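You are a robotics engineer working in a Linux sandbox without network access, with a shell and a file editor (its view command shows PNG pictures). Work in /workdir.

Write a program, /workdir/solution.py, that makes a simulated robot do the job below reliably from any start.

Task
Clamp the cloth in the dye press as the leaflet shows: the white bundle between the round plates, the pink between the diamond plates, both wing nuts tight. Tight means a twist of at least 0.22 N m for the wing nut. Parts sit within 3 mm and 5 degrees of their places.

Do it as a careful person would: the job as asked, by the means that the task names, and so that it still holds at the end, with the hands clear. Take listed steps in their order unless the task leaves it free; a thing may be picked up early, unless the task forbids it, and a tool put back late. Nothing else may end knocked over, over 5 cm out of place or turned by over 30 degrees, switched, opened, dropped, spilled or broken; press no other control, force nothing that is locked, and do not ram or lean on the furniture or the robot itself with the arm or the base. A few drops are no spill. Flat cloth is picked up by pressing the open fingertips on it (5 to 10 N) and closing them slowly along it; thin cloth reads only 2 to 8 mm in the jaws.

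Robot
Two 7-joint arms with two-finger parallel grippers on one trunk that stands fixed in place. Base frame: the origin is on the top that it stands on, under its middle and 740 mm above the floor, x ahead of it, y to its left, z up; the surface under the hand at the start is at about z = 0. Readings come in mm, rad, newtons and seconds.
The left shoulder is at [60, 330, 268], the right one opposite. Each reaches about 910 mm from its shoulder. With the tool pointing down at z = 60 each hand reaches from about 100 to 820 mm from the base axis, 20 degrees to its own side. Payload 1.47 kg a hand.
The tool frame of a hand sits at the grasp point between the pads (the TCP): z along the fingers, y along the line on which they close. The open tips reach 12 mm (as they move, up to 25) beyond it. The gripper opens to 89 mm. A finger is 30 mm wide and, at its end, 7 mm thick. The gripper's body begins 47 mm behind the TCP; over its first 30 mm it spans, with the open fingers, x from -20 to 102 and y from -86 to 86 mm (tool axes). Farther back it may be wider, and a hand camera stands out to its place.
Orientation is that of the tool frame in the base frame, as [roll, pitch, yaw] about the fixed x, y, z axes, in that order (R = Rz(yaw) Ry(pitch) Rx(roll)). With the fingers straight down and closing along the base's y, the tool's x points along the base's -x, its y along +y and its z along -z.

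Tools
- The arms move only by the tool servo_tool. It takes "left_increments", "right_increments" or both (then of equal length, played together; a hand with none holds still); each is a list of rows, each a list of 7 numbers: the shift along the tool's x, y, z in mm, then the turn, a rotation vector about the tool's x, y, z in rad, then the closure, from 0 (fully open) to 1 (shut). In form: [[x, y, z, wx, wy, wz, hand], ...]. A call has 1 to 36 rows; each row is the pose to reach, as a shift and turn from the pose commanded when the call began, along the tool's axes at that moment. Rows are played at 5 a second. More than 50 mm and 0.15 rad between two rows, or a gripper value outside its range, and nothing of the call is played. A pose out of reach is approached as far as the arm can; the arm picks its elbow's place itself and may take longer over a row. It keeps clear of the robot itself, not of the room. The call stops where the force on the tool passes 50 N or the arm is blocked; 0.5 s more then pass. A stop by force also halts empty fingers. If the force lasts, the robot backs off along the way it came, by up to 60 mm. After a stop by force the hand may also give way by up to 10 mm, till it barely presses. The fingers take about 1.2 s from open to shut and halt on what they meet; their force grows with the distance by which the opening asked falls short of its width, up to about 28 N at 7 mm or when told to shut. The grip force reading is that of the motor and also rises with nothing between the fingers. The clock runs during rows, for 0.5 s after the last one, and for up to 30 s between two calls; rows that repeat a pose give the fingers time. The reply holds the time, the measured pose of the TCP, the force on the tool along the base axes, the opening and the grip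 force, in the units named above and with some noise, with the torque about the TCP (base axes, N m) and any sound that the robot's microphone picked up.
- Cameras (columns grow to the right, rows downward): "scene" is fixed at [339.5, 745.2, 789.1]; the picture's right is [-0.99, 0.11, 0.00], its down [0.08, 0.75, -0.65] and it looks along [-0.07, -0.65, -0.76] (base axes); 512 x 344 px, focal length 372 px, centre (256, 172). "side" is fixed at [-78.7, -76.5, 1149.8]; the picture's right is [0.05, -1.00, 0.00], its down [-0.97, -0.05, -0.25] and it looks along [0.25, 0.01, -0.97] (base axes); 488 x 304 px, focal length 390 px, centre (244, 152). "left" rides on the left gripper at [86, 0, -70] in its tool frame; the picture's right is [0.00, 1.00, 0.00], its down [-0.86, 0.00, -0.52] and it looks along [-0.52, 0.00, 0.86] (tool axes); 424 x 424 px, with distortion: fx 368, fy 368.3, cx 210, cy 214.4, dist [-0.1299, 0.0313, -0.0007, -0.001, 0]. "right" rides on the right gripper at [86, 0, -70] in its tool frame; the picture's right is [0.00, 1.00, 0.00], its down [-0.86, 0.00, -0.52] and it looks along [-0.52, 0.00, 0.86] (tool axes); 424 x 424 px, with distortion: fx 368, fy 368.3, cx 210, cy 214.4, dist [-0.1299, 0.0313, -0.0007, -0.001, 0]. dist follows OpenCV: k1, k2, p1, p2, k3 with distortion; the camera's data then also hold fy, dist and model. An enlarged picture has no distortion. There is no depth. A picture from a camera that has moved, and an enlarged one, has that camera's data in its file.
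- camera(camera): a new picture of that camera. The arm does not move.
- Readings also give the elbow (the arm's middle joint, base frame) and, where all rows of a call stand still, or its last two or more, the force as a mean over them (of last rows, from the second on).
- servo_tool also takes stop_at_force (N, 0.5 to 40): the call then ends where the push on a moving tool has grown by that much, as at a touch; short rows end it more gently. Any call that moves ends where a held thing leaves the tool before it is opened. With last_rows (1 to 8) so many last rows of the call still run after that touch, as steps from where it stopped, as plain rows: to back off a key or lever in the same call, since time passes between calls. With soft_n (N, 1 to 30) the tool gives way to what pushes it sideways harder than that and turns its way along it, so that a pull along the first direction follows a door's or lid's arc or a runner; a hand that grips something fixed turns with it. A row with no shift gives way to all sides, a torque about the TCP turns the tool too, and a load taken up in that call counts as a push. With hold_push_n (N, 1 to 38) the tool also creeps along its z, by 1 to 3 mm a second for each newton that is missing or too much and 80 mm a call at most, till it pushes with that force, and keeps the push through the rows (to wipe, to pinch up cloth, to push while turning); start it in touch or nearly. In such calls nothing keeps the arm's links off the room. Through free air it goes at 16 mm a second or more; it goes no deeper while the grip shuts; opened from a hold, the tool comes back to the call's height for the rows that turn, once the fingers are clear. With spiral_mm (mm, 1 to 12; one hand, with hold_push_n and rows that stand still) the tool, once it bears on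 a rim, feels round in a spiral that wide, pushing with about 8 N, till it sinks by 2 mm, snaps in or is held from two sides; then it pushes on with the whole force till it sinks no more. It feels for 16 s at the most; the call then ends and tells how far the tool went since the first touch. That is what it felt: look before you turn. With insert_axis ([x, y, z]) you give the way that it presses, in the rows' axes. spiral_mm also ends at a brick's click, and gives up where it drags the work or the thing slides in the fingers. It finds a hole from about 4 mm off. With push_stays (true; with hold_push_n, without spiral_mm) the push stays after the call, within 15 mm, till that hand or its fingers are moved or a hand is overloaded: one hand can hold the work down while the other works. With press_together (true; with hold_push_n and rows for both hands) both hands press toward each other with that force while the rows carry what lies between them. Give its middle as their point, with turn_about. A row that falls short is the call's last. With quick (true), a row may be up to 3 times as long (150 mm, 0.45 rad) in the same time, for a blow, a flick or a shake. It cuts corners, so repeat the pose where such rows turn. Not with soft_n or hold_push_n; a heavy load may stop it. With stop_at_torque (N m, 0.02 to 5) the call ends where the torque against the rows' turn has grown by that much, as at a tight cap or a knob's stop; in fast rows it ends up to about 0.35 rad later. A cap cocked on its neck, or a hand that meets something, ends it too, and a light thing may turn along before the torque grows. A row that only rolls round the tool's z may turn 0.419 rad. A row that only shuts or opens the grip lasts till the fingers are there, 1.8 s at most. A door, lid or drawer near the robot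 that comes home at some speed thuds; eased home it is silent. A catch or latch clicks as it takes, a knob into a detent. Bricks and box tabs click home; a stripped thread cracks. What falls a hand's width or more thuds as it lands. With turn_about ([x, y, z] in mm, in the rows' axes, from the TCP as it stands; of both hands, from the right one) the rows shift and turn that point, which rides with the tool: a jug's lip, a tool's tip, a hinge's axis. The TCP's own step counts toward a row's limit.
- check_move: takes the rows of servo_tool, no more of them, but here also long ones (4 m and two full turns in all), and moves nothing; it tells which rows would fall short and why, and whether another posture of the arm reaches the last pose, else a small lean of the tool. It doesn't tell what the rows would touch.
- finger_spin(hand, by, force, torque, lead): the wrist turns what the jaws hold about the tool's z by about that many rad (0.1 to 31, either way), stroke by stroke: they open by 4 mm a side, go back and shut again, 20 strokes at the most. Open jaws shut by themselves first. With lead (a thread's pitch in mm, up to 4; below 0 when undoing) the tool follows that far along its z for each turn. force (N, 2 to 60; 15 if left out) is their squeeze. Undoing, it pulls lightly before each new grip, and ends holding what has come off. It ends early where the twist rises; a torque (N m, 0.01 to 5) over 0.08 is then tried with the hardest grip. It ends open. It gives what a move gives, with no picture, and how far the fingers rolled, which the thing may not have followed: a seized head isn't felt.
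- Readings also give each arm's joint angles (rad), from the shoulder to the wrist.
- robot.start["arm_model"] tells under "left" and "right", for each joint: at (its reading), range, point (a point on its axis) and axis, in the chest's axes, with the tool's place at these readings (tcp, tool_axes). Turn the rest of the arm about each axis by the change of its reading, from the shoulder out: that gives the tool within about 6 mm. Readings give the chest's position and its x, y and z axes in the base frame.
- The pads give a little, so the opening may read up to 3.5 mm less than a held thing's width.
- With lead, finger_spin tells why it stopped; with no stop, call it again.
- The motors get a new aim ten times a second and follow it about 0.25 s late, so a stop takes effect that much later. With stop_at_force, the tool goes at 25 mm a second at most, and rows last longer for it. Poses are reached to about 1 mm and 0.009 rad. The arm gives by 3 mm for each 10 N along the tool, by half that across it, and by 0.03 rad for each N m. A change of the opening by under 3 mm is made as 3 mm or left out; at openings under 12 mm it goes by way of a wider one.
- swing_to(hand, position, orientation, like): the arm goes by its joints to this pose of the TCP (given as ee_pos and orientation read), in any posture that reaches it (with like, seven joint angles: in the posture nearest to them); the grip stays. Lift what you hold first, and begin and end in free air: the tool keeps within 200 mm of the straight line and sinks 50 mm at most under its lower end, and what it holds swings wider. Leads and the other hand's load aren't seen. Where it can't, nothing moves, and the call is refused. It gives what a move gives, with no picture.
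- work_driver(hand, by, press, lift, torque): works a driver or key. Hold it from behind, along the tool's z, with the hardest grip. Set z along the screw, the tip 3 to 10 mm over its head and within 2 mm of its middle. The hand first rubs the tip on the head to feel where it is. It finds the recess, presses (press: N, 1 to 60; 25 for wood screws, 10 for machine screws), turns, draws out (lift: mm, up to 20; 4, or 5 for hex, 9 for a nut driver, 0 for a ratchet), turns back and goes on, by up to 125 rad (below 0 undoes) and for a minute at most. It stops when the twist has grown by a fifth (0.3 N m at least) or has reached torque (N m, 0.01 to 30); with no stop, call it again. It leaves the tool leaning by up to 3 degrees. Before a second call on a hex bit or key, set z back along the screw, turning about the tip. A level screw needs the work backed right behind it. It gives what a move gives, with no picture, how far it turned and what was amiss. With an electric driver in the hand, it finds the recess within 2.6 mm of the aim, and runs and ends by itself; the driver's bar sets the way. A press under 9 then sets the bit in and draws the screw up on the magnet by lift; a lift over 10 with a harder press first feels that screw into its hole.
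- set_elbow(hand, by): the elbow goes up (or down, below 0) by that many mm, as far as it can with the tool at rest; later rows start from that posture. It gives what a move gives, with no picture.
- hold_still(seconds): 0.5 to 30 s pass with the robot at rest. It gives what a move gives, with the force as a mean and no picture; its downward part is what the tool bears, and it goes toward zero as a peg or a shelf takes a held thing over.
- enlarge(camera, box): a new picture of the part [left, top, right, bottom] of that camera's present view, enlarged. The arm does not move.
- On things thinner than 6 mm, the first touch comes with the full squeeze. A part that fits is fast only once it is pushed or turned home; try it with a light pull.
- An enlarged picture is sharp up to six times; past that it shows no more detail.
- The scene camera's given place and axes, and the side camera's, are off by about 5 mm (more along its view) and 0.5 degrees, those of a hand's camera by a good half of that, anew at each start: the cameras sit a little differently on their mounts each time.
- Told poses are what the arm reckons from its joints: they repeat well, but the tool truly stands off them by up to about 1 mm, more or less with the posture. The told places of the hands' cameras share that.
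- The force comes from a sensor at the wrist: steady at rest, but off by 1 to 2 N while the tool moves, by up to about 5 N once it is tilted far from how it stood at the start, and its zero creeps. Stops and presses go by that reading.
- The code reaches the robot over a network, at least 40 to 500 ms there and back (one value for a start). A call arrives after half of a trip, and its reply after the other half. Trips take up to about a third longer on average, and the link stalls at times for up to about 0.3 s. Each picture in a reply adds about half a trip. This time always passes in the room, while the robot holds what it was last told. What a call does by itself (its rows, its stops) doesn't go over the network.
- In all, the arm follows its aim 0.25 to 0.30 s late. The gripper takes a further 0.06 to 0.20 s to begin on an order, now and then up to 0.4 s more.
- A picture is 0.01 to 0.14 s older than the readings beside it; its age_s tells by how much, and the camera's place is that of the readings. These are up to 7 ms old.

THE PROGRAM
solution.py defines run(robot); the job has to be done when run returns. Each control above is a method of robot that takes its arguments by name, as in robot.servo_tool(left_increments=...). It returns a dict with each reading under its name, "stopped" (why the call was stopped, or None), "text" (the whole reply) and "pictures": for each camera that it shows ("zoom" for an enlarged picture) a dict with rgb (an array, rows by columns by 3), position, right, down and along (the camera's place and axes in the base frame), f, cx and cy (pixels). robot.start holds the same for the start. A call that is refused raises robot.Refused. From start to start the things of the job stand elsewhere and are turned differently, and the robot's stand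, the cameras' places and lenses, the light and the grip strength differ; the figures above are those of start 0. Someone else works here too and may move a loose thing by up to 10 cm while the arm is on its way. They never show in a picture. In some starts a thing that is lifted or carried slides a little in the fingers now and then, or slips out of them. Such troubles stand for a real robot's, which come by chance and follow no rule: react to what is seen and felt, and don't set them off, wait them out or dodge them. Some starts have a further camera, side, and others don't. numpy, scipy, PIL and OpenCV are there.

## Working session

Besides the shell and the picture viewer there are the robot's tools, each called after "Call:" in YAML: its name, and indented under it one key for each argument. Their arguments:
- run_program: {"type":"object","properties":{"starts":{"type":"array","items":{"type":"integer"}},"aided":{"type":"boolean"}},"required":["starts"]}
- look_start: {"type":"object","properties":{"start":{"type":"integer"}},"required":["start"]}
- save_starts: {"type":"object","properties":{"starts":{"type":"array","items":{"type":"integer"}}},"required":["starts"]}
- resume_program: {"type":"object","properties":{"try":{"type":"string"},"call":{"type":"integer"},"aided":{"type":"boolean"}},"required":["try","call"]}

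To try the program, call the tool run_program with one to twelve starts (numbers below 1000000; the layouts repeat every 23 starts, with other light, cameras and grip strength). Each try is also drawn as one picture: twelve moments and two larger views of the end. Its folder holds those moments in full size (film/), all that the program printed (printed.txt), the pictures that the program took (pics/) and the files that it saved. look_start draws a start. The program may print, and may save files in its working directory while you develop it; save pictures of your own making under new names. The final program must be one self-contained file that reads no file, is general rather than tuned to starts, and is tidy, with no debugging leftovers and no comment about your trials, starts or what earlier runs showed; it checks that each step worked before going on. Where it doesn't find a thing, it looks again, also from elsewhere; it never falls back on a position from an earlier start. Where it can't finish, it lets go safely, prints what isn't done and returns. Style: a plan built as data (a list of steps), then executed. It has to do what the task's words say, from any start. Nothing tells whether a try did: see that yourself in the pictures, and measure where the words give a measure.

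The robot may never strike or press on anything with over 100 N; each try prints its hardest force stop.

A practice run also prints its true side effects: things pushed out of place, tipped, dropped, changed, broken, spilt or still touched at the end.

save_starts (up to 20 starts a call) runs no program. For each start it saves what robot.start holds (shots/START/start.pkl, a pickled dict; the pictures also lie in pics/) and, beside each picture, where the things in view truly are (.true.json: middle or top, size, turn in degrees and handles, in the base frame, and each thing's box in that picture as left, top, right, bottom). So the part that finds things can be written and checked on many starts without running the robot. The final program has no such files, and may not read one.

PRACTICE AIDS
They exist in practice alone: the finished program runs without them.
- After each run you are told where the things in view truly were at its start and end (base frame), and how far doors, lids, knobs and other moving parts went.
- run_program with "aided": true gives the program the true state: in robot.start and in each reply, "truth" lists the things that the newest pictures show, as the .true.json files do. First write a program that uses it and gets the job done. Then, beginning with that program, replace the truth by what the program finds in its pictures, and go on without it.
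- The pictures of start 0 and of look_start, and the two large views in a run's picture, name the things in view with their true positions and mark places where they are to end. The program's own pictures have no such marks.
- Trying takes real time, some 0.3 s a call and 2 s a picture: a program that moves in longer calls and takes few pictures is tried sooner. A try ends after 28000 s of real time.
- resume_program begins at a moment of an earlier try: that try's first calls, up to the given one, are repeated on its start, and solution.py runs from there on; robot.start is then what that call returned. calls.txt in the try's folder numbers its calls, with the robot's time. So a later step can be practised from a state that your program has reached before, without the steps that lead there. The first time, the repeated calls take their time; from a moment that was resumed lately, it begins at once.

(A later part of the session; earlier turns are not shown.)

```bash
cd /workdir && cat src/a_head.py src/c_arm.py src/d_bench.py
```

```text
"""Clamp two cloth bundles in the dye press, in the order of the leaflet.

Lengths are in mm, angles in rad. A part's pose is a 4x4 matrix with its origin in the middle of the
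part's underside and x along its length. A hand's pose is [x, y, z, yaw, tilt]: yaw is the heading of
its camera, and tilt turns it about the line on which the jaws close, lifting the camera's side.
"""
from contextlib import suppress
from dataclasses import dataclass
from functools import lru_cache
from itertools import islice, product

import cv2
import numpy as np
from scipy import ndimage
from scipy.optimize import least_squares
from scipy.spatial.transform import Rotation

PI = np.pi

# The press and its surroundings
BASE_TOP = 11.0
STUD_TOP = 118.0
STUD_OFFSET = 68.0
THREAD_START = 110.0
THREAD_PITCH = 1.25
NUT_SEAT = 103.0
SNUG_TORQUE = 0.14
TIGHT_TORQUE = 0.33     # 0.22 N m, and a margin for friction and the sensor
MAT_SQUARE = 50.0
LEAFLET_SIZE = (193.0, 420.0, 265.0)
CLUTTER_HEIGHT = 86.0

# The robot
SHOULDERS = {"left": np.array([60.0, 330.0, 268.0]), "right": np.array([60.0, -330.0, 268.0])}
POST_TOP = 108.0
CAMERA_PLACE = (86.0, 0.0, -70.0)
FULL_GAP = 88.9
PAD_HALF_WIDTH = 15.5
TRAVEL_HEIGHT = 168.0


class Trouble(Exception):
    """A move or a check went wrong; the step may be tried again."""


# ---------------------------------------------------------------------------------------- geometry

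def shift(x=0.0, y=0.0, z=0.0):
    matrix = np.eye(4)
    matrix[:3, 3] = x, y, z
    return matrix


def turn(axis, angle):
    i, j = {"x": (1, 2), "y": (2, 0), "z": (0, 1)}[axis]
    matrix = np.eye(4)
    matrix[i, i] = matrix[j, j] = np.cos(angle)
    matrix[j, i], matrix[i, j] = np.sin(angle), -np.sin(angle)
    return matrix


def flat_pose(x, y, yaw, z=0.0):
    return shift(x, y, z) @ turn("z", yaw)


def apply(matrix, points):
    return np.asarray(points, float) @ matrix[:3, :3].T + matrix[:3, 3]


def heading(matrix):
    return np.arctan2(matrix[1, 0], matrix[0, 0])


def wrap(value, period=2 * PI):
    return (value + period / 2) % period - period / 2


def distance(a, b):
    """Distance between two points as seen from above."""
    return float(np.hypot(a[0] - b[0], a[1] - b[1]))


def hand_frame(pose):
    return flat_pose(pose[0], pose[1], pose[3], pose[2]) @ turn("y", PI + pose[4])


def hand_pose(frame):
    return np.array([*frame[:3, 3], np.arctan2(-frame[0, 1], frame[1, 1]), np.arctan2(frame[2, 0], -frame[2, 2])])


def moved(pose, ahead=0.0, left=0.0, up=0.0, yaw=0.0):
    """A hand's pose shifted along and across its heading and upward, and turned."""
    c, s = np.cos(pose[3]), np.sin(pose[3])
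    return pose + np.array([ahead * c - left * s, ahead * s + left * c, up, yaw, 0.0])


def at_height(pose, z):
    return moved(pose, up=z - pose[2])


def backed_off(pose, by):
    """A hand's pose drawn back along its fingers."""
    return moved(pose, ahead=by * np.sin(pose[4]), up=by * np.cos(pose[4]))


def tip_reach(gap):
    """How far the fingertips reach beyond the TCP at this opening."""
    return float(np.sqrt(54.7 ** 2 - (gap / 2 - 9.3) ** 2) - 29.6)


def box_points(xs, ys, zs, spacing=1000.0):
    axes = [np.linspace(low, high, int(np.ceil(abs(high - low) / spacing)) + 1) for low, high in (xs, ys, zs)]
    return np.stack(np.meshgrid(*axes), -1).reshape(-1, 3)


def finger_boxes(gap, side):
    tip, inner = tip_reach(gap), side * gap / 2
    return [((-16, 16), (inner, inner + side * 8), (tip - 42, tip)),
            ((-14, 14), (inner, inner + side * 16), (tip - 56, tip - 9))]


def finger_points(gap, side):
    return np.vstack([box_points(*box) for box in finger_boxes(gap, side)])


def arc(radius, start=0.0, end=360.0, x=0.0, y=0.0):
    angles = np.radians(np.linspace(start, end, int(abs(end - start) / 12) + 2))
    return np.c_[x + radius * np.cos(angles), y + radius * np.sin(angles)]


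def both_halves(half):
    return np.vstack([half, -half])


def rounded_rectangle(length, width, radius):
    x, y = length / 2 - radius, width / 2 - radius
    return both_halves(np.vstack([arc(radius, -90, 0, x, -y), arc(radius, 0, 90, x, y)]))


class Shape:
    """A solid made of prisms, each given as (outlines, bottom, top, pose)."""

    def __init__(self, spacing, *prisms):
        self.faces, walls, points, tangents = [], [], [], []
        for outlines, bottom, top, pose in prisms:
            lower, upper = ([apply(pose, np.c_[o, np.full(len(o), z)]) for o in outlines] for z in (bottom, top))
            self.faces += [lower, upper]
            walls += [np.stack([a, np.roll(a, -1, 0), np.roll(b, -1, 0), b], 1) for a, b in zip(lower, upper)]
            for loop in lower + upper:
                sides = np.roll(loop, -1, 0) - loop
                lengths = np.linalg.norm(sides, axis=1)
                ends = np.cumsum(lengths)
                along = np.arange(spacing / 2, ends[-1], spacing)
                side = np.searchsorted(ends, along)
                tangents.append(sides[side] / lengths[side, None])
                points.append(loop[side] + tangents[-1] * (along - ends[side] + lengths[side])[:, None])
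        self.walls, self.points, self.tangents = np.vstack(walls), np.vstack(points), np.vstack(tangents)

    def silhouette(self, project, size):
        """The pixels that the solid covers; project takes its points to pixels."""
        def fixed_point(points):
            pixels = np.clip(project(points.reshape(-1, 3)), -4000, 4000)
            return np.round(pixels * 16).astype(np.int32).reshape(*points.shape[:-1], 2)

        mask = np.zeros(size, np.uint8)
        for face in self.faces:
            cv2.fillPoly(mask, [fixed_point(loop) for loop in face], 1, shift=4)
        for wall in fixed_point(self.walls):
            cv2.fillConvexPoly(mask, wall, 1, shift=4)
        return mask


def slab(spacing, height, *outlines):
    return Shape(spacing, (outlines, 0.0, height, np.eye(4)))


# ------------------------------------------------------------------------------------------- parts

@dataclass(frozen=True, eq=False)
class Kind:
    name: str
    colour: str
    shape: Shape
    length: float
    width: float
    height: float
    holes: int
    pivot: float = 0.0      # height at which a small part is held to stand it up from its side


STUD_HOLES = arc(4.75, x=STUD_OFFSET), arc(4.75, x=-STUD_OFFSET)
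PLATE_END = arc(12, -90, 90, STUD_OFFSET)
ROUND_OUTLINE = both_halves(np.vstack([PLATE_END, arc(26, 27.5, 152.5)]))
DIAMOND_OUTLINE = both_halves(np.vstack([PLATE_END, [(17, 12), (0, 27), (-17, 12)]]))
WING = np.array([(7, 3), (14, 5.5), (19.3, 12.6), (18, 19), (16.5, 20), (12.4, 20), (10.6, 19), (6.5, 11.8)])
NUT_SHAPE = Shape(0.8, ((arc(7.8), arc(4.1)), 0, 12, np.eye(4)), ((WING, WING * [-1, 1]), -2, 2, turn("x", PI / 2)))
BUNDLE_SHAPE = Shape(2, ((rounded_rectangle(86.4, 53.4, 1.5),), 1, 17, np.eye(4)))
BASE_SHAPE = Shape(3, ((rounded_rectangle(190, 80, 10),), BASE_TOP - 0.5, BASE_TOP, np.eye(4)))

BASE = Kind("dye press base", "any", BASE_SHAPE, 190, 80, BASE_TOP, 0)
STUD = Kind("stud", "any", slab(3, STUD_TOP, arc(4.5)), 9, 9, STUD_TOP, 0)
ROUND = Kind("round plate", "orange", slab(1.5, 9, ROUND_OUTLINE, *STUD_HOLES), 158, 52, 9, 2)
DIAMOND = Kind("diamond plate", "green", slab(1.5, 9, DIAMOND_OUTLINE, *STUD_HOLES), 158, 54, 9, 2)
WHITE = Kind("white bundle", "grey", BUNDLE_SHAPE, 88, 54, 18, 0)
PINK = Kind("pink bundle", "pink", BUNDLE_SHAPE, 88, 54, 18, 0)
BAR = Kind("clamp bar", "brown", slab(1.5, 12, rounded_rectangle(170, 32, 6), *STUD_HOLES), 170, 32, 12, 2)
WASHER = Kind("washer", "black", slab(0.8, 8, arc(11.9), arc(4.4)), 24, 24, 8, 1, pivot=4.0)
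NUT = Kind("wing nut", "brass", NUT_SHAPE, 39, 16, 20, 1, pivot=13.5)


ON_ITS_SIDE, ON_ITS_WINGS = PI / 2, 2.215      # how far a small part's axis is from upright when it has toppled


def toppled(kind, pitch=ON_ITS_SIDE, roll=0.0):
    """The pose of a small part that lies on the mat with its pivot above the origin."""
    pose = turn("x", pitch) @ turn("z", roll) @ shift(z=-kind.pivot)
    return shift(z=-apply(pose, kind.shape.points)[:, 2].min()) @ pose


@dataclass(eq=False)
class Thing:
    kind: Kind
    pose: np.ndarray
    score: float = 1.0

    @property
    def middle(self):
        return apply(self.pose, [0, 0, self.kind.height / 2])

    @property
    def points(self):
        return apply(self.pose, self.kind.shape.points)

    @property
    def upright(self):
        return self.pose[2, 2] > 0.998

    @property
    def pitch(self):
        return float(np.arccos(np.clip(self.pose[2, 2], -1, 1)))

    @property
    def on_mat(self):
        """Whether it lies on the mat in one of the usual ways."""
        return self.points[:, 2].min() < 2 and (self.upright or self.kind.pivot > 0 and self.pitch > ON_ITS_SIDE - 0.01)

    def settled(self):
        """How it is likely to lie once it is let go on the mat."""
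        pose = turn("z", heading(self.pose))
        if self.kind.pivot and self.pitch > 1.3:
            pitch = ON_ITS_WINGS if self.kind is NUT and self.pitch > 2 else ON_ITS_SIDE
            pose = turn("z", np.arctan2(self.pose[0, 2], -self.pose[1, 2])) @ toppled(self.kind, pitch)
        return Thing(self.kind, shift(*(self.middle - Thing(self.kind, pose).middle)[:2]) @ pose)


# ------------------------------------------------------------------------------------------ moving

PLAIN_POSTURE = [0.0, -0.6, 0.0, 2.2, 0.0, 1.5, 0.0]


def between(start, goal, step, turn_step=0.13):
    """Evenly spaced hand poses after start, up to goal."""
    change = goal - start
    count = max(np.linalg.norm(change[:3]) / step, np.linalg.norm(change[3:]) / turn_step, 1.0)
    return list(np.linspace(start, goal, int(np.ceil(count)) + 1)[1:])


class Arm:
    """One arm, its gripper and its camera."""

    def __init__(self, robot, side):
        self.robot, self.side, self.shoulder = robot, side, SHOULDERS[side]
        self.outward = np.sign(self.shoulder[1])
        self.reply = robot.start
        self.aim = self.frame
        self.aloft = self.pose      # the hand's last pose above everything on the table
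        self.opening = self.gap
        self.held = None
        self.other = None
        mount = np.linalg.inv(self.frame) @ camera_frame(robot.start["pictures"][side])
        mount[:3, 3] = CAMERA_PLACE
        self.camera = Camera(mount)
        self.lens = View(robot.start["pictures"][side], self.camera)

    def reading(self, name):
        return np.array(self.reply[f"{self.side}_{name}"], float)

    @property
    def gap(self):
        return float(self.reading("finger_gap"))

    @property
    def frame(self):
        frame = shift(*self.reading("ee_pos"))
        frame[:3, :3] = Rotation.from_euler("xyz", self.reading("orientation")).as_matrix()
        return frame

    @property
    def pose(self):
        """The pose last asked for, with its yaw counted the way the wrist is wound."""
        pose = hand_pose(self.aim)
        wound = self.bearing(pose) + PI + self.outward * self.reading("joint angles")[6]
        pose[3] = wound + wrap(pose[3] - wound)
        return pose

    def wrist(self, pose):
        """Where the wrist stands for this pose, and how far its last joint is wound from the middle."""
        frame = hand_frame(pose)
        x, y, _ = apply(np.linalg.inv(frame), self.shoulder)
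        wind = np.arctan2(-y, -x)
        return apply(frame, [-76 * np.cos(wind), -76 * np.sin(wind), -247]), wind

    def bearing(self, pose):
        return np.arctan2(pose[1] - self.shoulder[1], pose[0] - self.shoulder[0])

    def unwound(self, pose):
        """The same pose, with its yaw counted so that the wrist stays within its range."""
        wound = self.bearing(pose) + PI + self.wrist(pose)[1]
        return moved(pose, yaw=wound + wrap(pose[3] - wound) - pose[3])

    def strain(self, pose):
        """0 for an easy pose, more near the arm's limits, infinite beyond them."""
        wrist, wind = self.wrist(pose)
        stretch = np.linalg.norm(wrist - self.shoulder)
        berth = min(distance(pose, self.other.shoulder), distance(wrist, self.other.shoulder),
                    distance(moved(pose, ahead=-CAMERA_PLACE[0]), self.other.shoulder) + 35)
        if not 148 < stretch < 640 or abs(wind) > 3.0 or distance(wrist, self.shoulder) < 85 or berth < 165:
            return np.inf
        excesses = (185 - stretch) / 30, (stretch - 580) / 40, (abs(wind) - 2.3) * 3, (205 - berth) / 10
        return sum(max(0, excess) for excess in excesses)

    def route(self, start, goal, level):
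        """Poses that lead up to a level, across in a curve round the arm's own foot, and down to the goal."""
        goal = self.unwound(goal)
        first, last = at_height(start, max(level, start[2])), at_height(goal, max(level, goal[2]))
        nearest = min(260.0, distance(first, self.shoulder), distance(last, self.shoulder))
        corners = [start, first]
        if abs(self.bearing(first) - self.bearing(last)) > 2.0:
            corners.append(np.r_[self.shoulder[:2] + [280, 0], (first[2:] + last[2:]) / 2])
        for pose in between(corners[-1], last, 80.0, 0.39):
            out = pose[:2] - self.shoulder[:2]
            corners.append(np.r_[self.shoulder[:2] + out * max(1.0, nearest / np.linalg.norm(out)), pose[2:]])
        corners.append(goal)
        legs = [between(a, b, 42.0) for a, b in zip(corners, corners[1:]) if not np.allclose(a, b)]
        return sum(legs, []) or [goal]

    def rows(self, poses):
        rows, last = [], np.zeros(3)
        for pose in poses:
            change = np.linalg.inv(self.aim) @ hand_frame(pose)
            vector = Rotation.from_matrix(change[:3, :3]).as_rotvec()
            other_way = vector * (1 - 2 * PI / max(np.linalg.norm(vector), 1e-9))
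            last = min(vector, other_way, key=lambda v: np.linalg.norm(v - last))
            rows.append([*change[:3, 3].tolist(), *last.tolist(), float(np.clip(1 - self.opening / FULL_GAP, 0, 1))])
        return rows

    def can_follow(self, *legs):
        """Ask the robot whether the arm gets along these lists of poses without meeting itself."""
        stride = sum(map(len, legs)) // (36 - len(legs)) + 1
        poses = [pose for leg in legs for pose in leg[::-stride][::-1]]
        try:
            answer = self.robot.check_move(**{f"{self.side}_increments": self.rows(poses)})
        except self.robot.Refused as refusal:
            log('check refused', refusal)  #D
            return False
        log('check', self.side, np.round(poses[-1], 2), answer['text'][:150])  #D
        return "fall short" not in answer["text"]

    def play(self, poses, **options):
        """Follow the poses, one a row. Gives the reason if the robot stopped on the way."""
        while poses:
            rows = np.array(self.rows(poses[:36]))
            turns = np.linalg.norm(np.diff(rows[:, 3:6], axis=0), axis=1)
            tilted = np.linalg.norm(rows[1:, 3:5], axis=1) > 0.1
            count = 1 + int(np.argmax(np.r_[tilted & (turns > 0.148), True]))
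< truncated lines 376-415 >
...llow(self.line_to(goal, step))

    def feel(self, goal, force, step=2.0):
        """Go straight toward the goal; True if something was touched on the way."""
        return self.play(self.line_to(goal, step), stop_at_force=force) is not None

    def untwist(self, in_any_case=False):
        """If the wrist has flipped or the elbow has drifted, go up and swing back to the plain posture."""
        joints = self.reading("joint angles")
        if not (in_any_case or abs(joints[2]) > 1.5 or abs(joints[4]) > 1.8):
            return
        log('UNTWIST', self.side, joints)  #D
        self.play(self.line_to(np.r_[self.pose[:2], 330.0, self.pose[3], 0.0], 20.0))
        if self.frame[2, 3] > TRAVEL_HEIGHT + 55:
            with suppress(self.robot.Refused):
                self.reply = self.other.reply = self.robot.swing_to(
                    hand=self.side, position=[330.0, float(self.shoulder[1]), 380.0], orientation=[PI, 0.0, 0.0],
                    like=PLAIN_POSTURE)
                self.aim, self.other.aim = self.frame, self.other.frame
        log('UNTWISTED', self.reading("joint angles"), self.reply['stopped'])  #D

    def set_jaws(self, opening):
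        self.opening = min(opening, FULL_GAP)
        self.play([self.pose])

    def feel_round(self):
        """Press the held part on a stud's tip and circle until the hole takes it."""
        self.play([self.pose] * 3, hold_push_n=5.0, spiral_mm=4.0)
        log('SPIRAL', self.reply['stopped'], extra(self.reply))  #D

    def rest(self):
        self.reply = self.robot.hold_still(seconds=0.5)
        self.check_hold()

    def trim(self, goal):
        """In free air, take out what the hand still misses of the goal."""
        for _ in range(3):
            self.rest()
            miss = goal - hand_pose(self.frame)
            miss[3] = wrap(miss[3])
            if np.hypot(miss[0], miss[1]) < 0.3 and abs(miss[3]) < 0.004:
                return
            self.move(self.pose + miss * [0.8, 0.8, 0, 0.8, 0])

    def look(self, points=None):
        """A view from the hand's camera, enlarged round the given points if there are any."""
        self.rest()
        if not self.within(1.6):
            self.aim = self.frame
        if points is None:
            picture = self.robot.camera(camera=self.side)["pictures"][self.side]
        else:
            pixels = self.lens.project(apply(np.linalg.inv(self.frame), points))
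            limits = np.array(self.lens.size[::-1])
            size = int(np.clip(np.ptp(pixels, axis=0).max(), 72, limits.min()))
            left, top = np.clip((pixels.min(0) + pixels.max(0) - size) / 2, 0, limits - size).astype(int).tolist()
            picture = self.robot.enlarge(camera=self.side, box=[left, top, left + size, top + size])["pictures"]["zoom"]
        view = View(picture, self.camera, self.frame, self.gap)
        if points is None and len(self.camera.grid_sightings) < 10:
            self.camera.calibrate(view)
        keep(self, picture, view)  #D
        return view


# --------------------------------------------------------------------------------------- the table

HAND_BOXES = [
    ((-28, 28), (-50, 50), (-140, -50)),    # housing
    ((-34, 34), (-34, 34), (-290, -140)),   # wrist
    ((74, 105), (-19, 19), (-99, -70)),     # camera
    ((40, 70), (0, 0), (-115, -100)),       # its strut
    ((-60, -40), (-16, 16), (-121, -82)),   # plug
]


@lru_cache(maxsize=None)
def hand_model(gap):
    """Points all over the fingers, points all over the rest of the hand, and boxes that enclose them."""
    steps = np.linspace((gap / 2 + 16, tip_reach(gap) - 45), (min(gap / 2 + 47, 86), -55), 4)[1:]
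    body = HAND_BOXES + [((-10, 10), (side * (y - 15), side * y), (-68, z + 3)) for y, z in steps for side in (-1, 1)]
    fingers = finger_boxes(gap, -1) + finger_boxes(gap, 1)
    return (np.vstack([box_points(*box, 11) for box in fingers]), np.vstack([box_points(*box, 23) for box in body]),
            np.sort(fingers + body, axis=2))


class Relief:
    """The heights of what stands on the table, and points along the studs, to keep a hand clear of them."""

    def __init__(self, chart, heights, studs, kept_free):
        self.chart, self.heights, self.studs = chart, heights, studs
        self.widened = cv2.dilate(heights, disc(2))
        self.room = cv2.distanceTransform((heights + kept_free <= 0).astype(np.uint8), cv2.DIST_L2, 3) * chart.cell

    def height_at(self, points):
        return self.chart.read(self.heights, points)

    def room_at(self, points):
        return self.chart.read(self.room, points)

    def clear(self, arm, pose, gap, held=None):
        """Whether the hand, and what it holds, is clear of everything at this pose."""
        frame = hand_frame(pose)
        fingers, body, boxes = hand_model(round(gap))
        if held:
            body = np.vstack([body, held.points[::5]])
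            boxes = np.vstack([boxes, [np.c_[held.points.min(0), held.points.max(0)]]])
        studs = apply(np.linalg.inv(frame), self.studs)[:, None]
        fingers, body = apply(frame, fingers), np.vstack([apply(frame, body), arm.wrist(pose)[0] - [0, 0, 70]])
        return not (((studs > boxes[..., 0] - 6) & (studs < boxes[..., 1] + 6)).all(2).any()
                    or (fingers[:, 2] < self.height_at(fingers) + 0.5).any()
                    or (body[:, 2] < self.chart.read(self.widened, body) + 3).any())


def studs_of(press, z=STUD_TOP):
    return apply(press, [(-STUD_OFFSET, 0, z), (STUD_OFFSET, 0, z)])


def towed(press, index, angle, length):
    """The poses that the press goes through when it is pulled by one stud, at this angle to its length."""
    sign, poses = 2 * index - 1, [press]
    step = sign * 5 * (press @ turn("z", angle))[:3, 0]
    for _ in range(round(length / 5)):
        studs = studs_of(poses[-1])
        lead = studs[index] + step
        dx, dy, _ = sign * (lead - studs[1 - index])
        poses.append(flat_pose(*lead[:2], np.arctan2(dy, dx)) @ shift(-sign * STUD_OFFSET))
    return poses


def covers(press, thing):
    """Whether the press's base, standing like this, would come too near a loose part."""
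    points = apply(np.linalg.inv(press), thing.points)
    return bool((abs(points[:, :2]) < (BASE.length / 2 + 10, BASE.width / 2 + 7)).all(1).any())


class Table:
    """What is known of the table: the loose parts, the press with its stack, and what is in the way."""

    def __init__(self):
        self.chart = Chart(4)
        self.bare = np.zeros(self.chart.size, np.uint8)
        self.leaflet = None
        self.press = None
        self.home = None        # where the press stood at first
        self.kept_free = []     # poses of the press that no part may be put in the way of
        self.loose = []
        self.stacked = {}       # for each step, its part with a pose relative to the press

    def studs(self, z=STUD_TOP):
        return studs_of(self.press, z)

    def press_parts(self):
        studs = [Thing(STUD, shift(*foot)) for foot in self.studs(0.0)]
        stack = [Thing(part.kind, self.press @ part.pose) for part in self.stacked.values()]
        return [Thing(BASE, self.press), *studs, *stack]

    def things(self):
        return self.press_parts() + self.loose

    def of_kind(self, kind):
        return [thing for thing in self.loose if thing.kind is kind]

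    def note_bare(self, view):
        mat = cv2.morphologyEx(view.colours["mat"], cv2.MORPH_CLOSE, disc(1))
        self.bare |= sample(cv2.morphologyEx(mat, cv2.MORPH_OPEN, disc(3)), view.project(self.chart.points(0.0)))

    def note_parts(self, view, kinds, trust=1.0):
        """Add the parts that a view shows to the loose ones, and give them."""
        ignore = np.zeros(view.size, np.uint8)
        for part in self.press_parts():
            ignore |= view.silhouette(part.kind.shape, part.pose)
        seen = [thing for kind in kinds for thing in detect(view, kind, cv2.dilate(ignore, disc(3)))]
        for thing in seen:
            log('seen', thing.kind.name, np.round(thing.middle, 1), round(np.degrees(heading(thing.pose)), 1), thing.upright, round(thing.score, 2))  #D
            thing.score *= trust
            same = [other for other in self.loose
                    if other.kind is thing.kind and distance(other.middle, thing.middle) < 0.9 * thing.kind.width]
            if trust >= 1 or all(other.score < thing.score for other in same):
                self.loose = [other for other in self.loose if other not in same] + [thing]
        return seen

    def forget(self, thing):
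        self.loose = [other for other in self.loose if other is not thing]

    def relief(self, without=(), press=True):
        chart = self.chart
        depth, width, height = LEAFLET_SIZE
        x, y, _ = np.moveaxis(apply(np.linalg.inv(self.leaflet), chart.points(0.0)), 2, 0)
        heights = np.where((x > -4) & (abs(y) < width / 2 + 10), np.minimum(x * height / depth, height) + 12, 0)
        known = (x > -30) & (abs(y) < width / 2 + 30)
        columns = [(shoulder, 66, 16) for shoulder in SHOULDERS.values()]
        columns += [(shoulder, 46, 340) for shoulder in SHOULDERS.values()]
        columns += [((0, 0), 48, 80), ((-10, 0), 18, 600), ((-70, 0), 48, 600)]
        heights[(abs(chart.xy) < (73, 26)).all(2)] = POST_TOP
        for place, radius, top in columns:
            away = np.linalg.norm(chart.xy - place[:2], axis=2)
            heights = np.maximum(heights, top * (away < radius))
            known |= away < radius + 70
        for thing in self.things() if press else self.loose:
            footprint = chart.footprint(thing.kind.shape, thing.pose)
            self.bare |= cv2.dilate(footprint, disc(3))
            if thing not in without:
                tops = np.zeros(chart.size, np.float32)
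                np.maximum.at(tops, chart.cells(thing.points), thing.points[:, 2])
                tops = cv2.dilate(tops, disc(thing.kind.width / 2 / chart.cell + 1))
                heights = np.maximum(heights, footprint * tops)
        clutter = cv2.morphologyEx(((self.bare == 0) & ~known).astype(np.uint8), cv2.MORPH_OPEN, disc(6))
        studs = np.vstack([self.studs(z) for z in np.arange(STUD_TOP, BASE_TOP, -10)]) if press else np.zeros((0, 3))
        kept_free = sum(chart.footprint(BASE.shape, pose) for pose in self.kept_free)
        return Relief(chart, np.maximum(heights, clutter * CLUTTER_HEIGHT).astype(np.float32), studs, kept_free)


# ------------------------------------------------------------------------------------------- grips

ENDS, SIDES, FACES = range(3)
RIGHTING_TILT, RIGHTING_TURN = 0.95, 1.37
BETWEEN_STUDS = -4.0    # grips this far toward the camera leave both studs clear of the hand


@dataclass(frozen=True)
class Grip:
    """A way to take a part."""
    yaw: float              # roughly: it follows the part's own heading
    tilt: float = 0.0
    ahead: float = 0.0      # of the part's middle
    by: int = SIDES
    rise: float = 0.0       # over the usual height
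    tip_back: float = 0.0   # by how much the tilt lessens before the part is put down

    def section(self, thing):
        """The yaw of the hand, and the part's points between the pads, ahead and to the left of its middle."""
        yaw = self.yaw
        if thing.kind is not WASHER or abs(thing.pose[2, 2]) < 0.7:
            yaw += wrap(grip_yaws(thing, self.by)[0] - yaw, PI)
        points = apply(turn("z", -yaw) @ shift(*-thing.middle[:2]), thing.points)
        return yaw, points[abs(points[:, 0] - self.ahead) < PAD_HALF_WIDTH + 5]

    def width(self, thing):
        return float(np.ptp(self.section(thing)[1][:, 1]))

    def opening(self, thing):
        return min(self.width(thing) + 13, FULL_GAP)

    def pose(self, thing):
        kind, (yaw, points) = thing.kind, self.section(thing)
        pivot = (kind.pivot - kind.height / 2) * thing.pose[:2, 2] @ [np.cos(yaw), np.sin(yaw)] if kind.pivot else 0.0
        heights = points[abs(points[:, 0] - self.ahead) < (20 if kind.pivot else 4), 2]
        z = max(heights.min(), heights.max() - 30, 0.0) + (1.5 if kind.holes else 3.0) + self.rise
        past_corner = 2 / np.tan(2 * self.tilt) if self.tilt else 0.0
        lowest = moved(np.array([*thing.middle[:2], z, yaw, self.tilt]), ahead=self.ahead + pivot + past_corner,
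                       left=(points[:, 1].min() + points[:, 1].max()) / 2)
        return with_tips_at(lowest, min(np.ptp(points[:, 1]), FULL_GAP))


def with_tips_at(pose, gap):
    """The pose of the hand that brings the lowest edge of its fingertips to the place of this pose."""
    edge = shift(-np.sign(pose[4]) * PAD_HALF_WIDTH, 0, tip_reach(gap))
    return hand_pose(hand_frame(pose) @ np.linalg.inv(edge))


def grip_yaws(thing, by=SIDES):
    """The yaws at which the jaws close along one of a part's axes; none if that is too steep."""
    axis = thing.pose[:3, by]
    if thing.kind is WASHER and by != FACES:
        if abs(thing.pose[2, 2]) >= 0.7:
            return np.arange(0, 2 * PI, PI / 8)
        axis = np.cross(thing.pose[:3, 2], [0, 0, 1])
    return np.arctan2(axis[1], axis[0]) + np.array([PI / 2, -PI / 2]) if abs(axis[2]) < 0.75 else []


def fitting_grips(thing):
    """Grips with which a part can go straight onto the press."""
    ahead = 0.0 if thing.kind.pivot else BETWEEN_STUDS
    ready = thing.upright and (thing.on_mat or not thing.kind.holes)
    return [Grip(yaw, ahead=ahead) for yaw in grip_yaws(thing)] if ready else []


def righting_grips(thing):
    """Grips with which a small part on its side is stood up, or a nut on its wings is laid on its side."""
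    toward_top = np.arctan2(thing.pose[1, 2], thing.pose[0, 2])
    excess = min(thing.pitch - ON_ITS_SIDE, RIGHTING_TURN)
    if thing.upright or not thing.on_mat:
        return []
    if excess > 0.2:
        return [Grip(toward_top, min(excess - lean, RIGHTING_TILT), by=ENDS, tip_back=excess) for lean in (0.0, 0.3)]
    yaws = [toward_top] if thing.kind is NUT else [toward_top, toward_top + PI]
    return [Grip(yaw, RIGHTING_TILT, by=ENDS, tip_back=RIGHTING_TURN) for yaw in yaws]


def shifting_grips(thing):
    """All grips that will do to move a part to a handier place."""
    kind = thing.kind
    ways = [ENDS, SIDES, FACES] if kind is NUT else [SIDES, FACES]
    offsets = [0.0] if kind.pivot else [0.0, -52.0, 52.0] if kind.holes else [0.0, -22.0, 22.0]
    level = np.hypot(*thing.pose[:2, 0])
    tilts = [0.0, 0.25, -0.25, 0.45, -0.45, 0.62, 0.8]
    rises = [0.0] if thing.on_mat else [0.0, 2.5]
    return [Grip(yaw, tilt, ahead * level, by, rise) for by in ways
            for yaw, tilt, ahead, rise in product(grip_yaws(thing, by), tilts, offsets, rises)]


def approach_to(pose):
    """The poses from which a hand looks at a part, from afar and from near, and the one where it grips."""
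    rise = max(TRAVEL_HEIGHT - pose[2], 0.0)
    return [at_height(backed_off(pose, min(90, rise)), pose[2] + rise), backed_off(pose, min(38, rise)), pose]
```

```bash
cd /workdir && sed -n 1,450p src/e_job.py
```

```text
# ----------------------------------------------------------------------------------------- the job

@dataclass(frozen=True)
class Step:
    title: str
    action: str
    kind: Kind = None
    level: float = 0.0      # height of the part's underside once it sits in the press
    stud: int = 0           # -1 or 1 for a part that goes on one stud
    torque: float = 0.0

    @property
    def seat(self):
        return flat_pose(self.stud * STUD_OFFSET, 0, PI * (self.stud < 0), self.level)


PLAN = [
    Step("look over the table", "survey"),
    Step("find the press and room to work round it", "prepare_press"),
    Step("first round plate", "fit_part", ROUND, 11),
    Step("white bundle", "fit_part", WHITE, 20),
    Step("centre the white bundle", "straighten", WHITE, 20),
    Step("second round plate", "fit_part", ROUND, 38),
    Step("first diamond plate", "fit_part", DIAMOND, 47),
    Step("see that the white bundle has stayed", "straighten", WHITE, 20),
    Step("pink bundle", "fit_part", PINK, 56),
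    Step("centre the pink bundle", "straighten", PINK, 56),
    Step("second diamond plate", "fit_part", DIAMOND, 74),
    Step("clamp bar", "fit_part", BAR, 83),
    Step("see that the pink bundle has stayed", "straighten", PINK, 56),
    Step("first washer", "fit_part", WASHER, 95, -1),
    Step("second washer", "fit_part", WASHER, 95, 1),
    Step("put on the first wing nut", "fit_part", NUT, THREAD_START, -1),
    Step("put on the second wing nut", "fit_part", NUT, THREAD_START, 1),
    Step("run the first wing nut down", "screw", NUT, NUT_SEAT, -1),
    Step("run the second wing nut down", "screw", NUT, NUT_SEAT, 1, SNUG_TORQUE),
    Step("tighten the first wing nut", "screw", NUT, NUT_SEAT, -1, TIGHT_TORQUE),
    Step("tighten the second wing nut", "screw", NUT, NUT_SEAT, 1, TIGHT_TORQUE),
    Step("leave the press where it stood", "return_press"),
    Step("move the hands clear", "park"),
]
FITTING = {(step.kind, step.stud): step for step in PLAN if step.action == "fit_part"}

SURVEY_POSES = [(330, 440, 400, 0.8), (400, 520, 400, PI), (420, 150, 400, PI), (240, 110, 200, PI), (270, 150, 400, 0.0)]
SEARCH_POSES = [(330, 330, 330, PI), (330, 0, 330, 2.2), (170, 90, 330, 1.9), (200, 600, 330, -1.9),
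                (400, 380, 330, -1.2)]
PARKING_POSE = (200, 680, 330, PI)
SEATING_TRIES = [(0, 0), (0, 0), (0.8, 0), (-0.8, 0), (0, 0.012), (0, -0.012)]
SPIN_OPENING = 52.0
NUT_GRIP = tip_reach(NUT.width) + 3.5      # height of the TCP over the underside of a nut that it turns
STUD_GRIP = STUD_TOP - 28
AWKWARD = 0.95          # cost of working at the press above which it is slid to a better place
NEAR_HOME = 45.0
MOST_TURNS = 9
ATTEMPTS = 8


def on_side_of(arm, x, y, z, yaw):
    return np.array([x, arm.outward * y, z, arm.outward * yaw, 0.0])


def around(points, radius):
    return (np.reshape(points, (-1, 1, 3)) + box_points(*[(-radius, radius)] * 3)).reshape(-1, 3)


def cheapest(options):
    """The options of finite cost, cheapest first and without their costs."""
    return [option[1:] for option in sorted((o for o in options if o[0] < np.inf), key=lambda o: o[0])]


class Job:
    def __init__(self, robot):
        self.robot = robot
        self.arms = [Arm(robot, side) for side in SHOULDERS]
        self.arms[0].other, self.arms[1].other = self.arms[::-1]
        self.working = None
        self.done = set()
        self.mishaps = []       # places where something went wrong, until that has been looked into
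        self.spots_tried = []   # places where the part that is being fetched has been put down
        self.table = Table()

    # Getting about

    def use(self, arm):
        """Make this the arm that works, and park the other one."""
        if self.working not in (None, arm):
            self.park()
        self.working = arm

    def park(self, step=None):
        self.travel(self.working, on_side_of(self.working, *PARKING_POSE))

    def way(self, arm, start, goal):
        """A route that passes over everything on the table."""
        if self.table.press is None:
            return arm.route(start, goal, 330.0)
        relief = self.table.relief()
        for level in np.arange(TRAVEL_HEIGHT, 400, 30):
            poses = arm.route(start, goal, level)
            across = [p for p in poses if min(distance(p, start), distance(p, goal)) > 1 or p[2] >= level]
            if all(relief.clear(arm, moved(pose, up=-6), arm.gap, arm.held) for pose in across):
                break
        return poses

    def travel(self, arm, goal):
        poses = self.way(arm, arm.pose, goal)
        if not arm.can_follow(poses):
            middle = arm.unwound(on_side_of(arm, 350, 250, 330, PI))
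            detour = self.way(arm, arm.pose, middle) + self.way(arm, middle, goal)
            if not arm.can_follow(detour):
                raise Trouble(f"the {arm.side} arm finds no way")
            poses = detour
        arm.follow(poses)

    def can_visit(self, arm, *visits):
        """Whether the arm can go through each list of poses in turn, coming back to its first pose."""
        legs, here = [], arm.pose
        for first, *rest in visits:
            legs.append(self.way(arm, here, first))
            here = legs[-1][-1]
            legs += [[moved(pose, yaw=here[3] - first[3])] for pose in rest + rest[-2::-1] + [first]]
        return arm.can_follow(*legs)

    def cost(self, arm, poses, gap, relief):
        """How awkward these poses are for the arm; infinite if one is out of reach or meets something."""
        strain = max(arm.strain(pose) for pose in poses)
        if strain == np.inf or not all(relief.clear(arm, pose, gap) for pose in poses):
            return np.inf
        return strain

    def go_and_see(self, arm, points, lowest=200.0, yaw=None):
        """Bring the hand to a place from which its camera sees all these points, with about the given yaw."""
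        lens, here, middle, relief = arm.lens, arm.pose, points.mean(0), self.table.relief()
        blind = lens.hull(finger_points(arm.gap, 1)) | lens.hull(finger_points(arm.gap, -1))
        if arm.held:
            blind |= lens.silhouette(arm.held.kind.shape, arm.held.pose)
        blind = cv2.dilate(blind, disc(8), borderValue=1)
        options = []
        first = here[3] if yaw is None else yaw
        for turned, z, left, slope in product(np.arange(-7, 9) * PI / 8, lowest + np.arange(0, 161, 40),
                                              (0, -60, 60, -110, 110), (0.25, 0.37, 0.5)):
            pose = moved(np.array([*middle[:2], z, first + turned, 0.0]), left=left,
                         ahead=CAMERA_PLACE[0] - slope * (z - CAMERA_PLACE[2] - middle[2]))
            pixels = lens.project(apply(np.linalg.inv(hand_frame(pose)), points))
            if not sample(blind, pixels[None], outside=1).any():
                effort = z / 100 + abs(left) / 100 + self.cost(arm, [moved(pose, up=-10)], arm.gap, relief)
                if yaw is None:
                    options.append((effort + abs(arm.unwound(pose)[3] - here[3]) + distance(pose, here) / 300, pose))
                else:
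                    options.append((effort + 3 * abs(turned) - slope, pose))
        for pose, in cheapest(options)[:40:4]:
            poses = self.way(arm, here, pose)
            if arm.can_follow(poses):
                return arm.follow(poses)
        raise Trouble("no place to look from")

    # Finding things

    def wanted(self):
        """How many of each kind are still to go onto the press."""
        kinds = [step.kind for step in PLAN if step.action == "fit_part" and step not in self.table.stacked]
        return {kind: kinds.count(kind) for kind in kinds}

    def missing(self):
        """The kinds of which fewer are known to lie about than are wanted."""
        return [kind for kind, count in self.wanted().items() if len(self.table.of_kind(kind)) < count]

    def keep_likeliest(self):
        best_first = sorted(self.table.loose, key=lambda thing: -thing.score)
        self.table.loose = [thing for kind, count in self.wanted().items()
                            for thing in [thing for thing in best_first if thing.kind is kind][:count]]

    def fixed_views(self):
        for name in ("scene", "side"):
            if name in self.robot.start["pictures"]:
                picture = self.robot.camera(camera=name)["pictures"][name]
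                yield View(picture, Camera(camera_frame(picture)))

    def tour(self, poses):
        """Views from these poses by the one arm, and from their mirror images by the other."""
        for arm in sorted(self.arms, key=lambda arm: arm is not self.working):
            self.use(arm)
            for pose in poses:
                route = self.way(arm, arm.pose, on_side_of(arm, *pose))
                if arm.can_follow(route):
                    arm.follow(route)
                    yield arm.look()

    def survey(self, step):
        table = self.table
        for arm in sorted(self.arms, key=lambda arm: -arm.outward * arm.pose[1]):
            arm.follow(arm.route(arm.pose, on_side_of(arm, *SURVEY_POSES[0]), 400.0))
        views = list(self.tour(SURVEY_POSES))
        bases = ([base for view in views for base in detect(view, BASE)]
                 or [base for view in self.tour(SEARCH_POSES) for base in detect(view, BASE)])
        for t in bases: log('seen base', np.round(t.middle, 1), round(t.score, 2))  #D
        if not bases:
            raise Trouble("the press is not to be seen")
        table.press = table.home = max(bases, key=lambda thing: thing.score).pose
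        for view in views:
            table.note_bare(view)
            table.note_parts(view, self.wanted(), trust=0.95)
        table.leaflet = find_leaflet(table.chart, table.bare)
        self.keep_likeliest()
        log('SURVEY', [(t.kind.name, np.round(t.middle).tolist(), round(t.score, 2)) for t in table.loose]); cv2.imwrite('relief.png', (np.sqrt(table.relief().heights) * 13).clip(0, 255).astype(np.uint8)); pickle.dump((table.bare, table.leaflet), open('table.pkl', 'wb'))  #D

    def look_round(self, place):
        """Look from several sides for missing parts, which may lie in any way near this place."""
        table, arm, views = self.table, self.working, []
        points = np.r_[place[:2], 0] + box_points((-55, 55), (-55, 55), (0, 0))
        yaws = heading(table.press) + np.arange(4) * PI / 2
        for yaw in sorted(yaws, key=lambda yaw: arm.wrist(np.array([*place[:2], 250, yaw, 0]))[1]):
            self.go_and_see(arm, points, 250.0, yaw)
            views.append(arm.look())
        relief = table.relief()
        for kind in self.missing():
            pickle.dump(dict(views=[v.n for v in views], kind=kind.name, known=[(t.kind.name, t.pose) for t in table.things()], place=place, heights=relief.heights), open('hunt%03d.pkl' % views[0].n, 'wb'))  #D
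            thing = Hunt(views, kind, table.things()).find(place, relief.height_at)
            if thing:
                table.loose.append(thing)

    def search(self, kind):
        """Look all over the table for the missing parts of this kind."""
        for views, trust in ((self.tour(SURVEY_POSES[::-1]), 0.95), (self.tour(SEARCH_POSES), 0.95),
                             (self.fixed_views(), 0.8)):
            for view in views:
                self.table.note_parts(view, [kind], trust)
                if kind not in self.missing():
                    return

    def seen_stud(self, view, side):
        """The tip of a stud, by its own edges or by the nut that sits on it, or None."""
        table = self.table
        nut = set(self.wanted()) <= {NUT} and self.seen_on_press(view, FITTING[NUT, side])
        if nut:
            return apply(table.press, [*nut.middle[:2], STUD_TOP])
        return find_stud(view, table.studs()[(side + 1) // 2], 6.0)

    def measure_press(self, arm):
        """Fix the press's pose by the tips of both studs. Gives the view that showed them."""
        table = self.table
        for turned, height in ((0.0, 300.0), (0.6, 380.0), (-1.2, None)):
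            self.go_and_see(arm, around(table.studs(), 7), yaw=arm.pose[3] + turned if turned else None)
            view = arm.look(np.vstack([around(table.studs(), 16), table.studs(40.0)]))
            tips = [self.seen_stud(view, side) for side in (-1, 1)]
            if all(tip is not None for tip in tips) and abs(distance(*tips) - 2 * STUD_OFFSET) < 1.5:
                (x, y, _), (dx, dy, _) = np.mean(tips, axis=0), tips[1] - tips[0]
                table.press = flat_pose(x, y, np.arctan2(dy, dx))
                log('PRESS', arm.side, round(x, 2), round(y, 2), round(np.degrees(np.arctan2(dy, dx)), 2), round(distance(*tips), 2))  #D
                return view
            if height:
                self.go_and_see(arm, table.studs(0.0), height)
                view = arm.look()
                if arm.held:
                    view.hide(view.silhouette(arm.held.kind.shape, arm.frame @ arm.held.pose))
                bases = detect(view, BASE)
                if bases:
                    pose = max(bases, key=lambda thing: thing.score).pose
                    table.press = pose @ turn("z", PI * (pose[:3, 0] @ table.press[:3, 0] < 0))
        raise Trouble("the studs of the press are not to be seen")

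    # Room round the press

    def sweeps(self, stud, relief):
        """Ways to turn a nut on this stud: the cost, the arm, the yaw to start at and the stroke."""
        yaws, options = np.arange(0, 2 * PI, PI / 12), []
        for arm in self.arms:
            poses = [np.array([*stud[:2], NUT_SEAT + NUT_GRIP, yaw, 0.0]) for yaw in yaws]
            costs = [self.cost(arm, [pose, at_height(pose, TRAVEL_HEIGHT)], SPIN_OPENING, relief) for pose in poses]
            for first, count in product(range(len(yaws)), (12, 6)):
                wind, stroke = arm.wrist(poses[first])[1], count * PI / 12
                if wind - stroke > -PI:
                    effort = abs(wind - stroke / 2) / 5 + 3 * (stroke < PI) + 0.2 * (arm is not self.working)
                    options.append((effort + max(costs[first - k] for k in range(count + 1)), arm, yaws[first], stroke))
        return options

    def awkwardness(self, press, relief):
        """How hard it is to work at the press if it stands like this."""
        if relief.room_at(studs_of(press)).min() < NUT.length / 2 + 12:
            return np.inf
        plate = Thing(ROUND, press @ shift(z=BASE_TOP))
        stacking = min(self.grip_cost(arm, plate, Grip(yaw, ahead=BETWEEN_STUDS), relief)
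                       for arm, yaw in product(self.arms, grip_yaws(plate)))
        return max(stacking, *(min(cost for cost, *_ in self.sweeps(stud, relief)) for stud in studs_of(press)))

    def tows(self, relief, present):
        """Ways to pull the press to a better place: the stud to take, the poses on the way and the parts in it."""
        table, options = self.table, []
        for index, angle, length in product((0, 1), np.radians(np.arange(-45, 46, 15)), (25, 40, 60, 80, 100, 120)):
            path = towed(table.press, index, angle, length)
            if min(relief.room_at(Thing(BASE, pose).points).min() for pose in path[4:]) < 4:
                continue
            cost = max(self.awkwardness(pose, relief) for pose in path[-2:])
            if cost < min(present, 9) - 0.25:
                ends = [studs_of(pose, STUD_GRIP)[index] for pose in (path[0], path[-1])]
                ways = [[np.r_[end, yaw, 0.0] for end in ends] for yaw in np.arange(0, 2 * PI, PI / 6)]
                in_way = [thing for thing in table.loose if any(covers(pose, thing) for pose in path[1:])]
                effort = length / 100 + 0.6 * (length > NEAR_HOME) + abs(angle) / 2 + 0.4 * len(in_way)
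                effort += min(max(map(arm.strain, way)) for arm, way in product(self.arms, ways))
                options.append((cost + 2 * (cost > AWKWARD) + effort, ways, path, in_way))
        return cheapest(options)

    def prepare_press(self, step):
        """Measure the press, and slide it if it stands too near something to work there."""
        table = self.table
        for _ in range(8):
            self.use(min(self.arms, key=lambda arm: abs(distance(arm.shoulder, table.press[:3, 3]) - 420)
                         + 100 * (arm is not self.working)))
            self.measure_press(self.working)
            table.kept_free = []
            relief = table.relief(without=table.loose, press=False)
            present = self.awkwardness(table.press, relief)
            log('AWKWARD', round(present, 2))  #D
            for ways, path, in_way in self.tows(relief, present)[:12:2] if present > AWKWARD else ():
                if hold := self.sliding_hold(ways, STUD):
                    break
            else:
                return
            log('TOW', np.round(studs_of(path[-1])).tolist(), [t.kind.name for t in in_way])  #D
            if in_way:
                table.kept_free = path
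                self.relay(in_way[:1])
            else:
                self.slide(hold, STUD)
        raise Trouble("there is no room to work round the press")

    def sliding_hold(self, ways, kind):
        """An arm, and the poses of one of the ways, by which it can take a part of this kind and slide it; or None."""
        relief = self.table.relief(press=False)
        options = [(self.cost(arm, [start, end, at_height(start, TRAVEL_HEIGHT)], kind.width + 20, relief)
                    + abs(arm.wrist(start)[1]) / 10 + 0.3 * (arm is not self.working), arm, start, end)
                   for arm, (start, end) in product(self.arms, ways)]
        for arm, start, end in cheapest(options):
            self.use(arm)
            if self.can_visit(arm, [at_height(start, TRAVEL_HEIGHT), start, end]):
                return arm, start, end
        return None

    def slide(self, hold, kind):
        if hold is None:
            raise Trouble(f"neither hand gets at the {kind.name}")
        arm, start, end = hold
        arm.opening = kind.width + 20
        self.travel(arm, at_height(start, TRAVEL_HEIGHT))
        if arm.feel(start, 4.0, 5.0):
            raise Trouble(f"the fingers met something above the {kind.name}")
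        if not kind.holes:
            arm.trim(start)
        arm.set_jaws(kind.width - 9)
        if abs(arm.gap - kind.width) > 5:
            raise Trouble(f"the fingers missed the {kind.name}")
        arm.feel(arm.pose + end - start, 25.0, 4.0)
        self.let_go(arm)
        self.withdraw(arm)

    def return_press(self, step):
        """Slide the press back if it has come far from where it stood."""
        table = self.table
        for _ in range(3):
            back = np.r_[table.home[:3, 3] - table.press[:3, 3], wrap(heading(table.home) - heading(table.press)), 0.0]
            excess = max(np.hypot(*back[:2]) / NEAR_HOME, abs(back[3]) / 0.45)
            if excess < 1:
                return
            bar = Thing(BAR, table.press @ FITTING[BAR, 0].seat)
            starts = [Grip(yaw, rise=1.5).pose(bar) for yaw in grip_yaws(bar)]
            self.slide(self.sliding_hold([(start, start + back * (1 - 0.85 / excess)) for start in starts], BAR), BAR)
            self.measure_press(self.working)
        raise Trouble("the press does not slide back")

    # Taking a part

    def seatings(self, arm, step, in_hand, relief):
        """The poses of the hand that put a part, held like this, in its place; best first, with their costs."""
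        options = []
        for yaw in np.arange(0, 2 * PI, PI / 8 if step.kind.pivot else PI):
            pose = hand_pose(self.table.press @ step.seat @ turn("z", yaw) @ np.linalg.inv(in_hand))
            cost = self.cost(arm, [pose, at_height(pose, TRAVEL_HEIGHT)], step.kind.width + 12, relief)
            options.append((cost + abs(arm.wrist(pose)[1]) / 10, pose))
        return sorted((option for option in options if option[0] < np.inf), key=lambda option: option[0])

    def seats_by_arm(self, step):
        """For each arm that can put this step's part in its place: the poses for that, with their costs."""
        model = Thing(step.kind, np.eye(4))
        in_hand = np.linalg.inv(hand_frame(fitting_grips(model)[0].pose(model)))
        relief = self.table.relief(press=False)
        return {arm: seats for arm in self.arms if (seats := self.seatings(arm, step, in_hand, relief))}

    def grip_cost(self, arm, thing, grip, relief, spare=0.0):
        far, near, pose = approach_to(grip.pose(thing))
        awkward = 2 * abs(grip.tilt) + abs(grip.ahead) / 60 + grip.rise / 5 + abs(arm.wrist(far)[1]) / 10
        awkward += 2 * abs(thing.pose[2, grip.by]) * (thing.kind is not WASHER)
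        return awkward + self.cost(arm, [pose, near, (near + far) / 2, far], grip.opening(thing) + spare, relief)

    def handy_places(self, arm, held, tilt, relief, fitters=()):
        """Poses of the hand that set a held part down in the open, where one of the fitters can go on with it."""
        spots = box_points((180, 460), (-480, 480), (0, 0), 20)
        spots = spots[relief.room_at(spots) > held.kind.width / 2 + 12]
        costs = np.linalg.norm(spots - self.table.press[:3, 3], axis=1) / 6 - np.minimum(relief.room_at(spots), 80)
        costs += abs(np.linalg.norm(spots[:, :2] - arm.shoulder[:2], axis=1) - 350) / 4
        costs += sum(80 * (np.linalg.norm(spots - spot, axis=1) < 60) for spot in self.spots_tried)
        gap = min(np.ptp(held.points[:, 1]) + 13, FULL_GAP)
        for spot in spots[np.argsort(costs)][:200]:
            options = []
            for yaw in np.arange(0, 2 * PI, PI / 6):
                hanging = Thing(held.kind, hand_frame([0, 0, 0, yaw, tilt]) @ held.pose)
                pose = np.array([*(spot - hanging.middle)[:2], -hanging.points[:, 2].min(), yaw, tilt])
                after = Thing(held.kind, hand_frame(pose) @ held.pose).settled()
                if relief.room_at(after.points).min() < 12:
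                    continue
                cost = self.cost(arm, approach_to(moved(pose, up=2)), gap, relief)
                if cost < 1.3:
                    takers = product(fitters or self.arms, fitting_grips(after)[::3 if after.kind is WASHER else 1])
                    cost += min(self.grip_cost(taker, after, grip, relief, 8.0) - 2 * abs(grip.tilt)
                                for taker, grip in [*takers, *product(self.arms, righting_grips(after))])
                if cost < 1.3:
                    options.append((cost + abs(arm.wrist(pose)[1]) / 5, pose))
            yield from (pose for pose, in cheapest(options)[:1])

    def ranked_grips(self, things, grips, arm_costs):
        """Ways to take one of the things, best first: the arm, the thing and the grip."""
        options = []
        for thing in things:
            relief = self.table.relief(without=[thing])
            doubt = 3 * (1 - thing.score) + distance(thing.middle, self.table.press[:3, 3]) / 500
            options += [(doubt + cost + 0.3 * (arm is not self.working) + self.grip_cost(arm, thing, grip, relief),
                         arm, thing, grip) for grip in grips(thing) for arm, cost in arm_costs.items()]
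        return cheapest(options)

    def direct_grip(self, things, fitters):
        """An arm, a thing and a grip with which it can go straight onto the press, or None.

        An arm that turns out not to get to the press is taken off the fitters.
        """
        for arm, thing, grip in self.ranked_grips(things, fitting_grips, {arm: fitters[arm][0][0] for arm in fitters}):
            if arm in fitters:
                self.use(arm)
                if not any(self.can_visit(arm, approach_to(seat)) for _, seat in fitters[arm]):
                    del fitters[arm]
                elif self.can_visit(arm, approach_to(grip.pose(thing))):
                    return arm, thing, grip
        return None

    def relay(self, things, fitters=()):
        """Move one of the things to an open place where it is handier, and stand it up if it lies on its side."""
        either = dict.fromkeys(self.arms, 0.0)
        for arm, thing, grip in (self.ranked_grips(things, righting_grips, either)
                                 + self.ranked_grips(things, shifting_grips, either)[:20]):
            pose = grip.pose(thing)
            self.use(arm)
            if not self.can_visit(arm, approach_to(pose)):
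```

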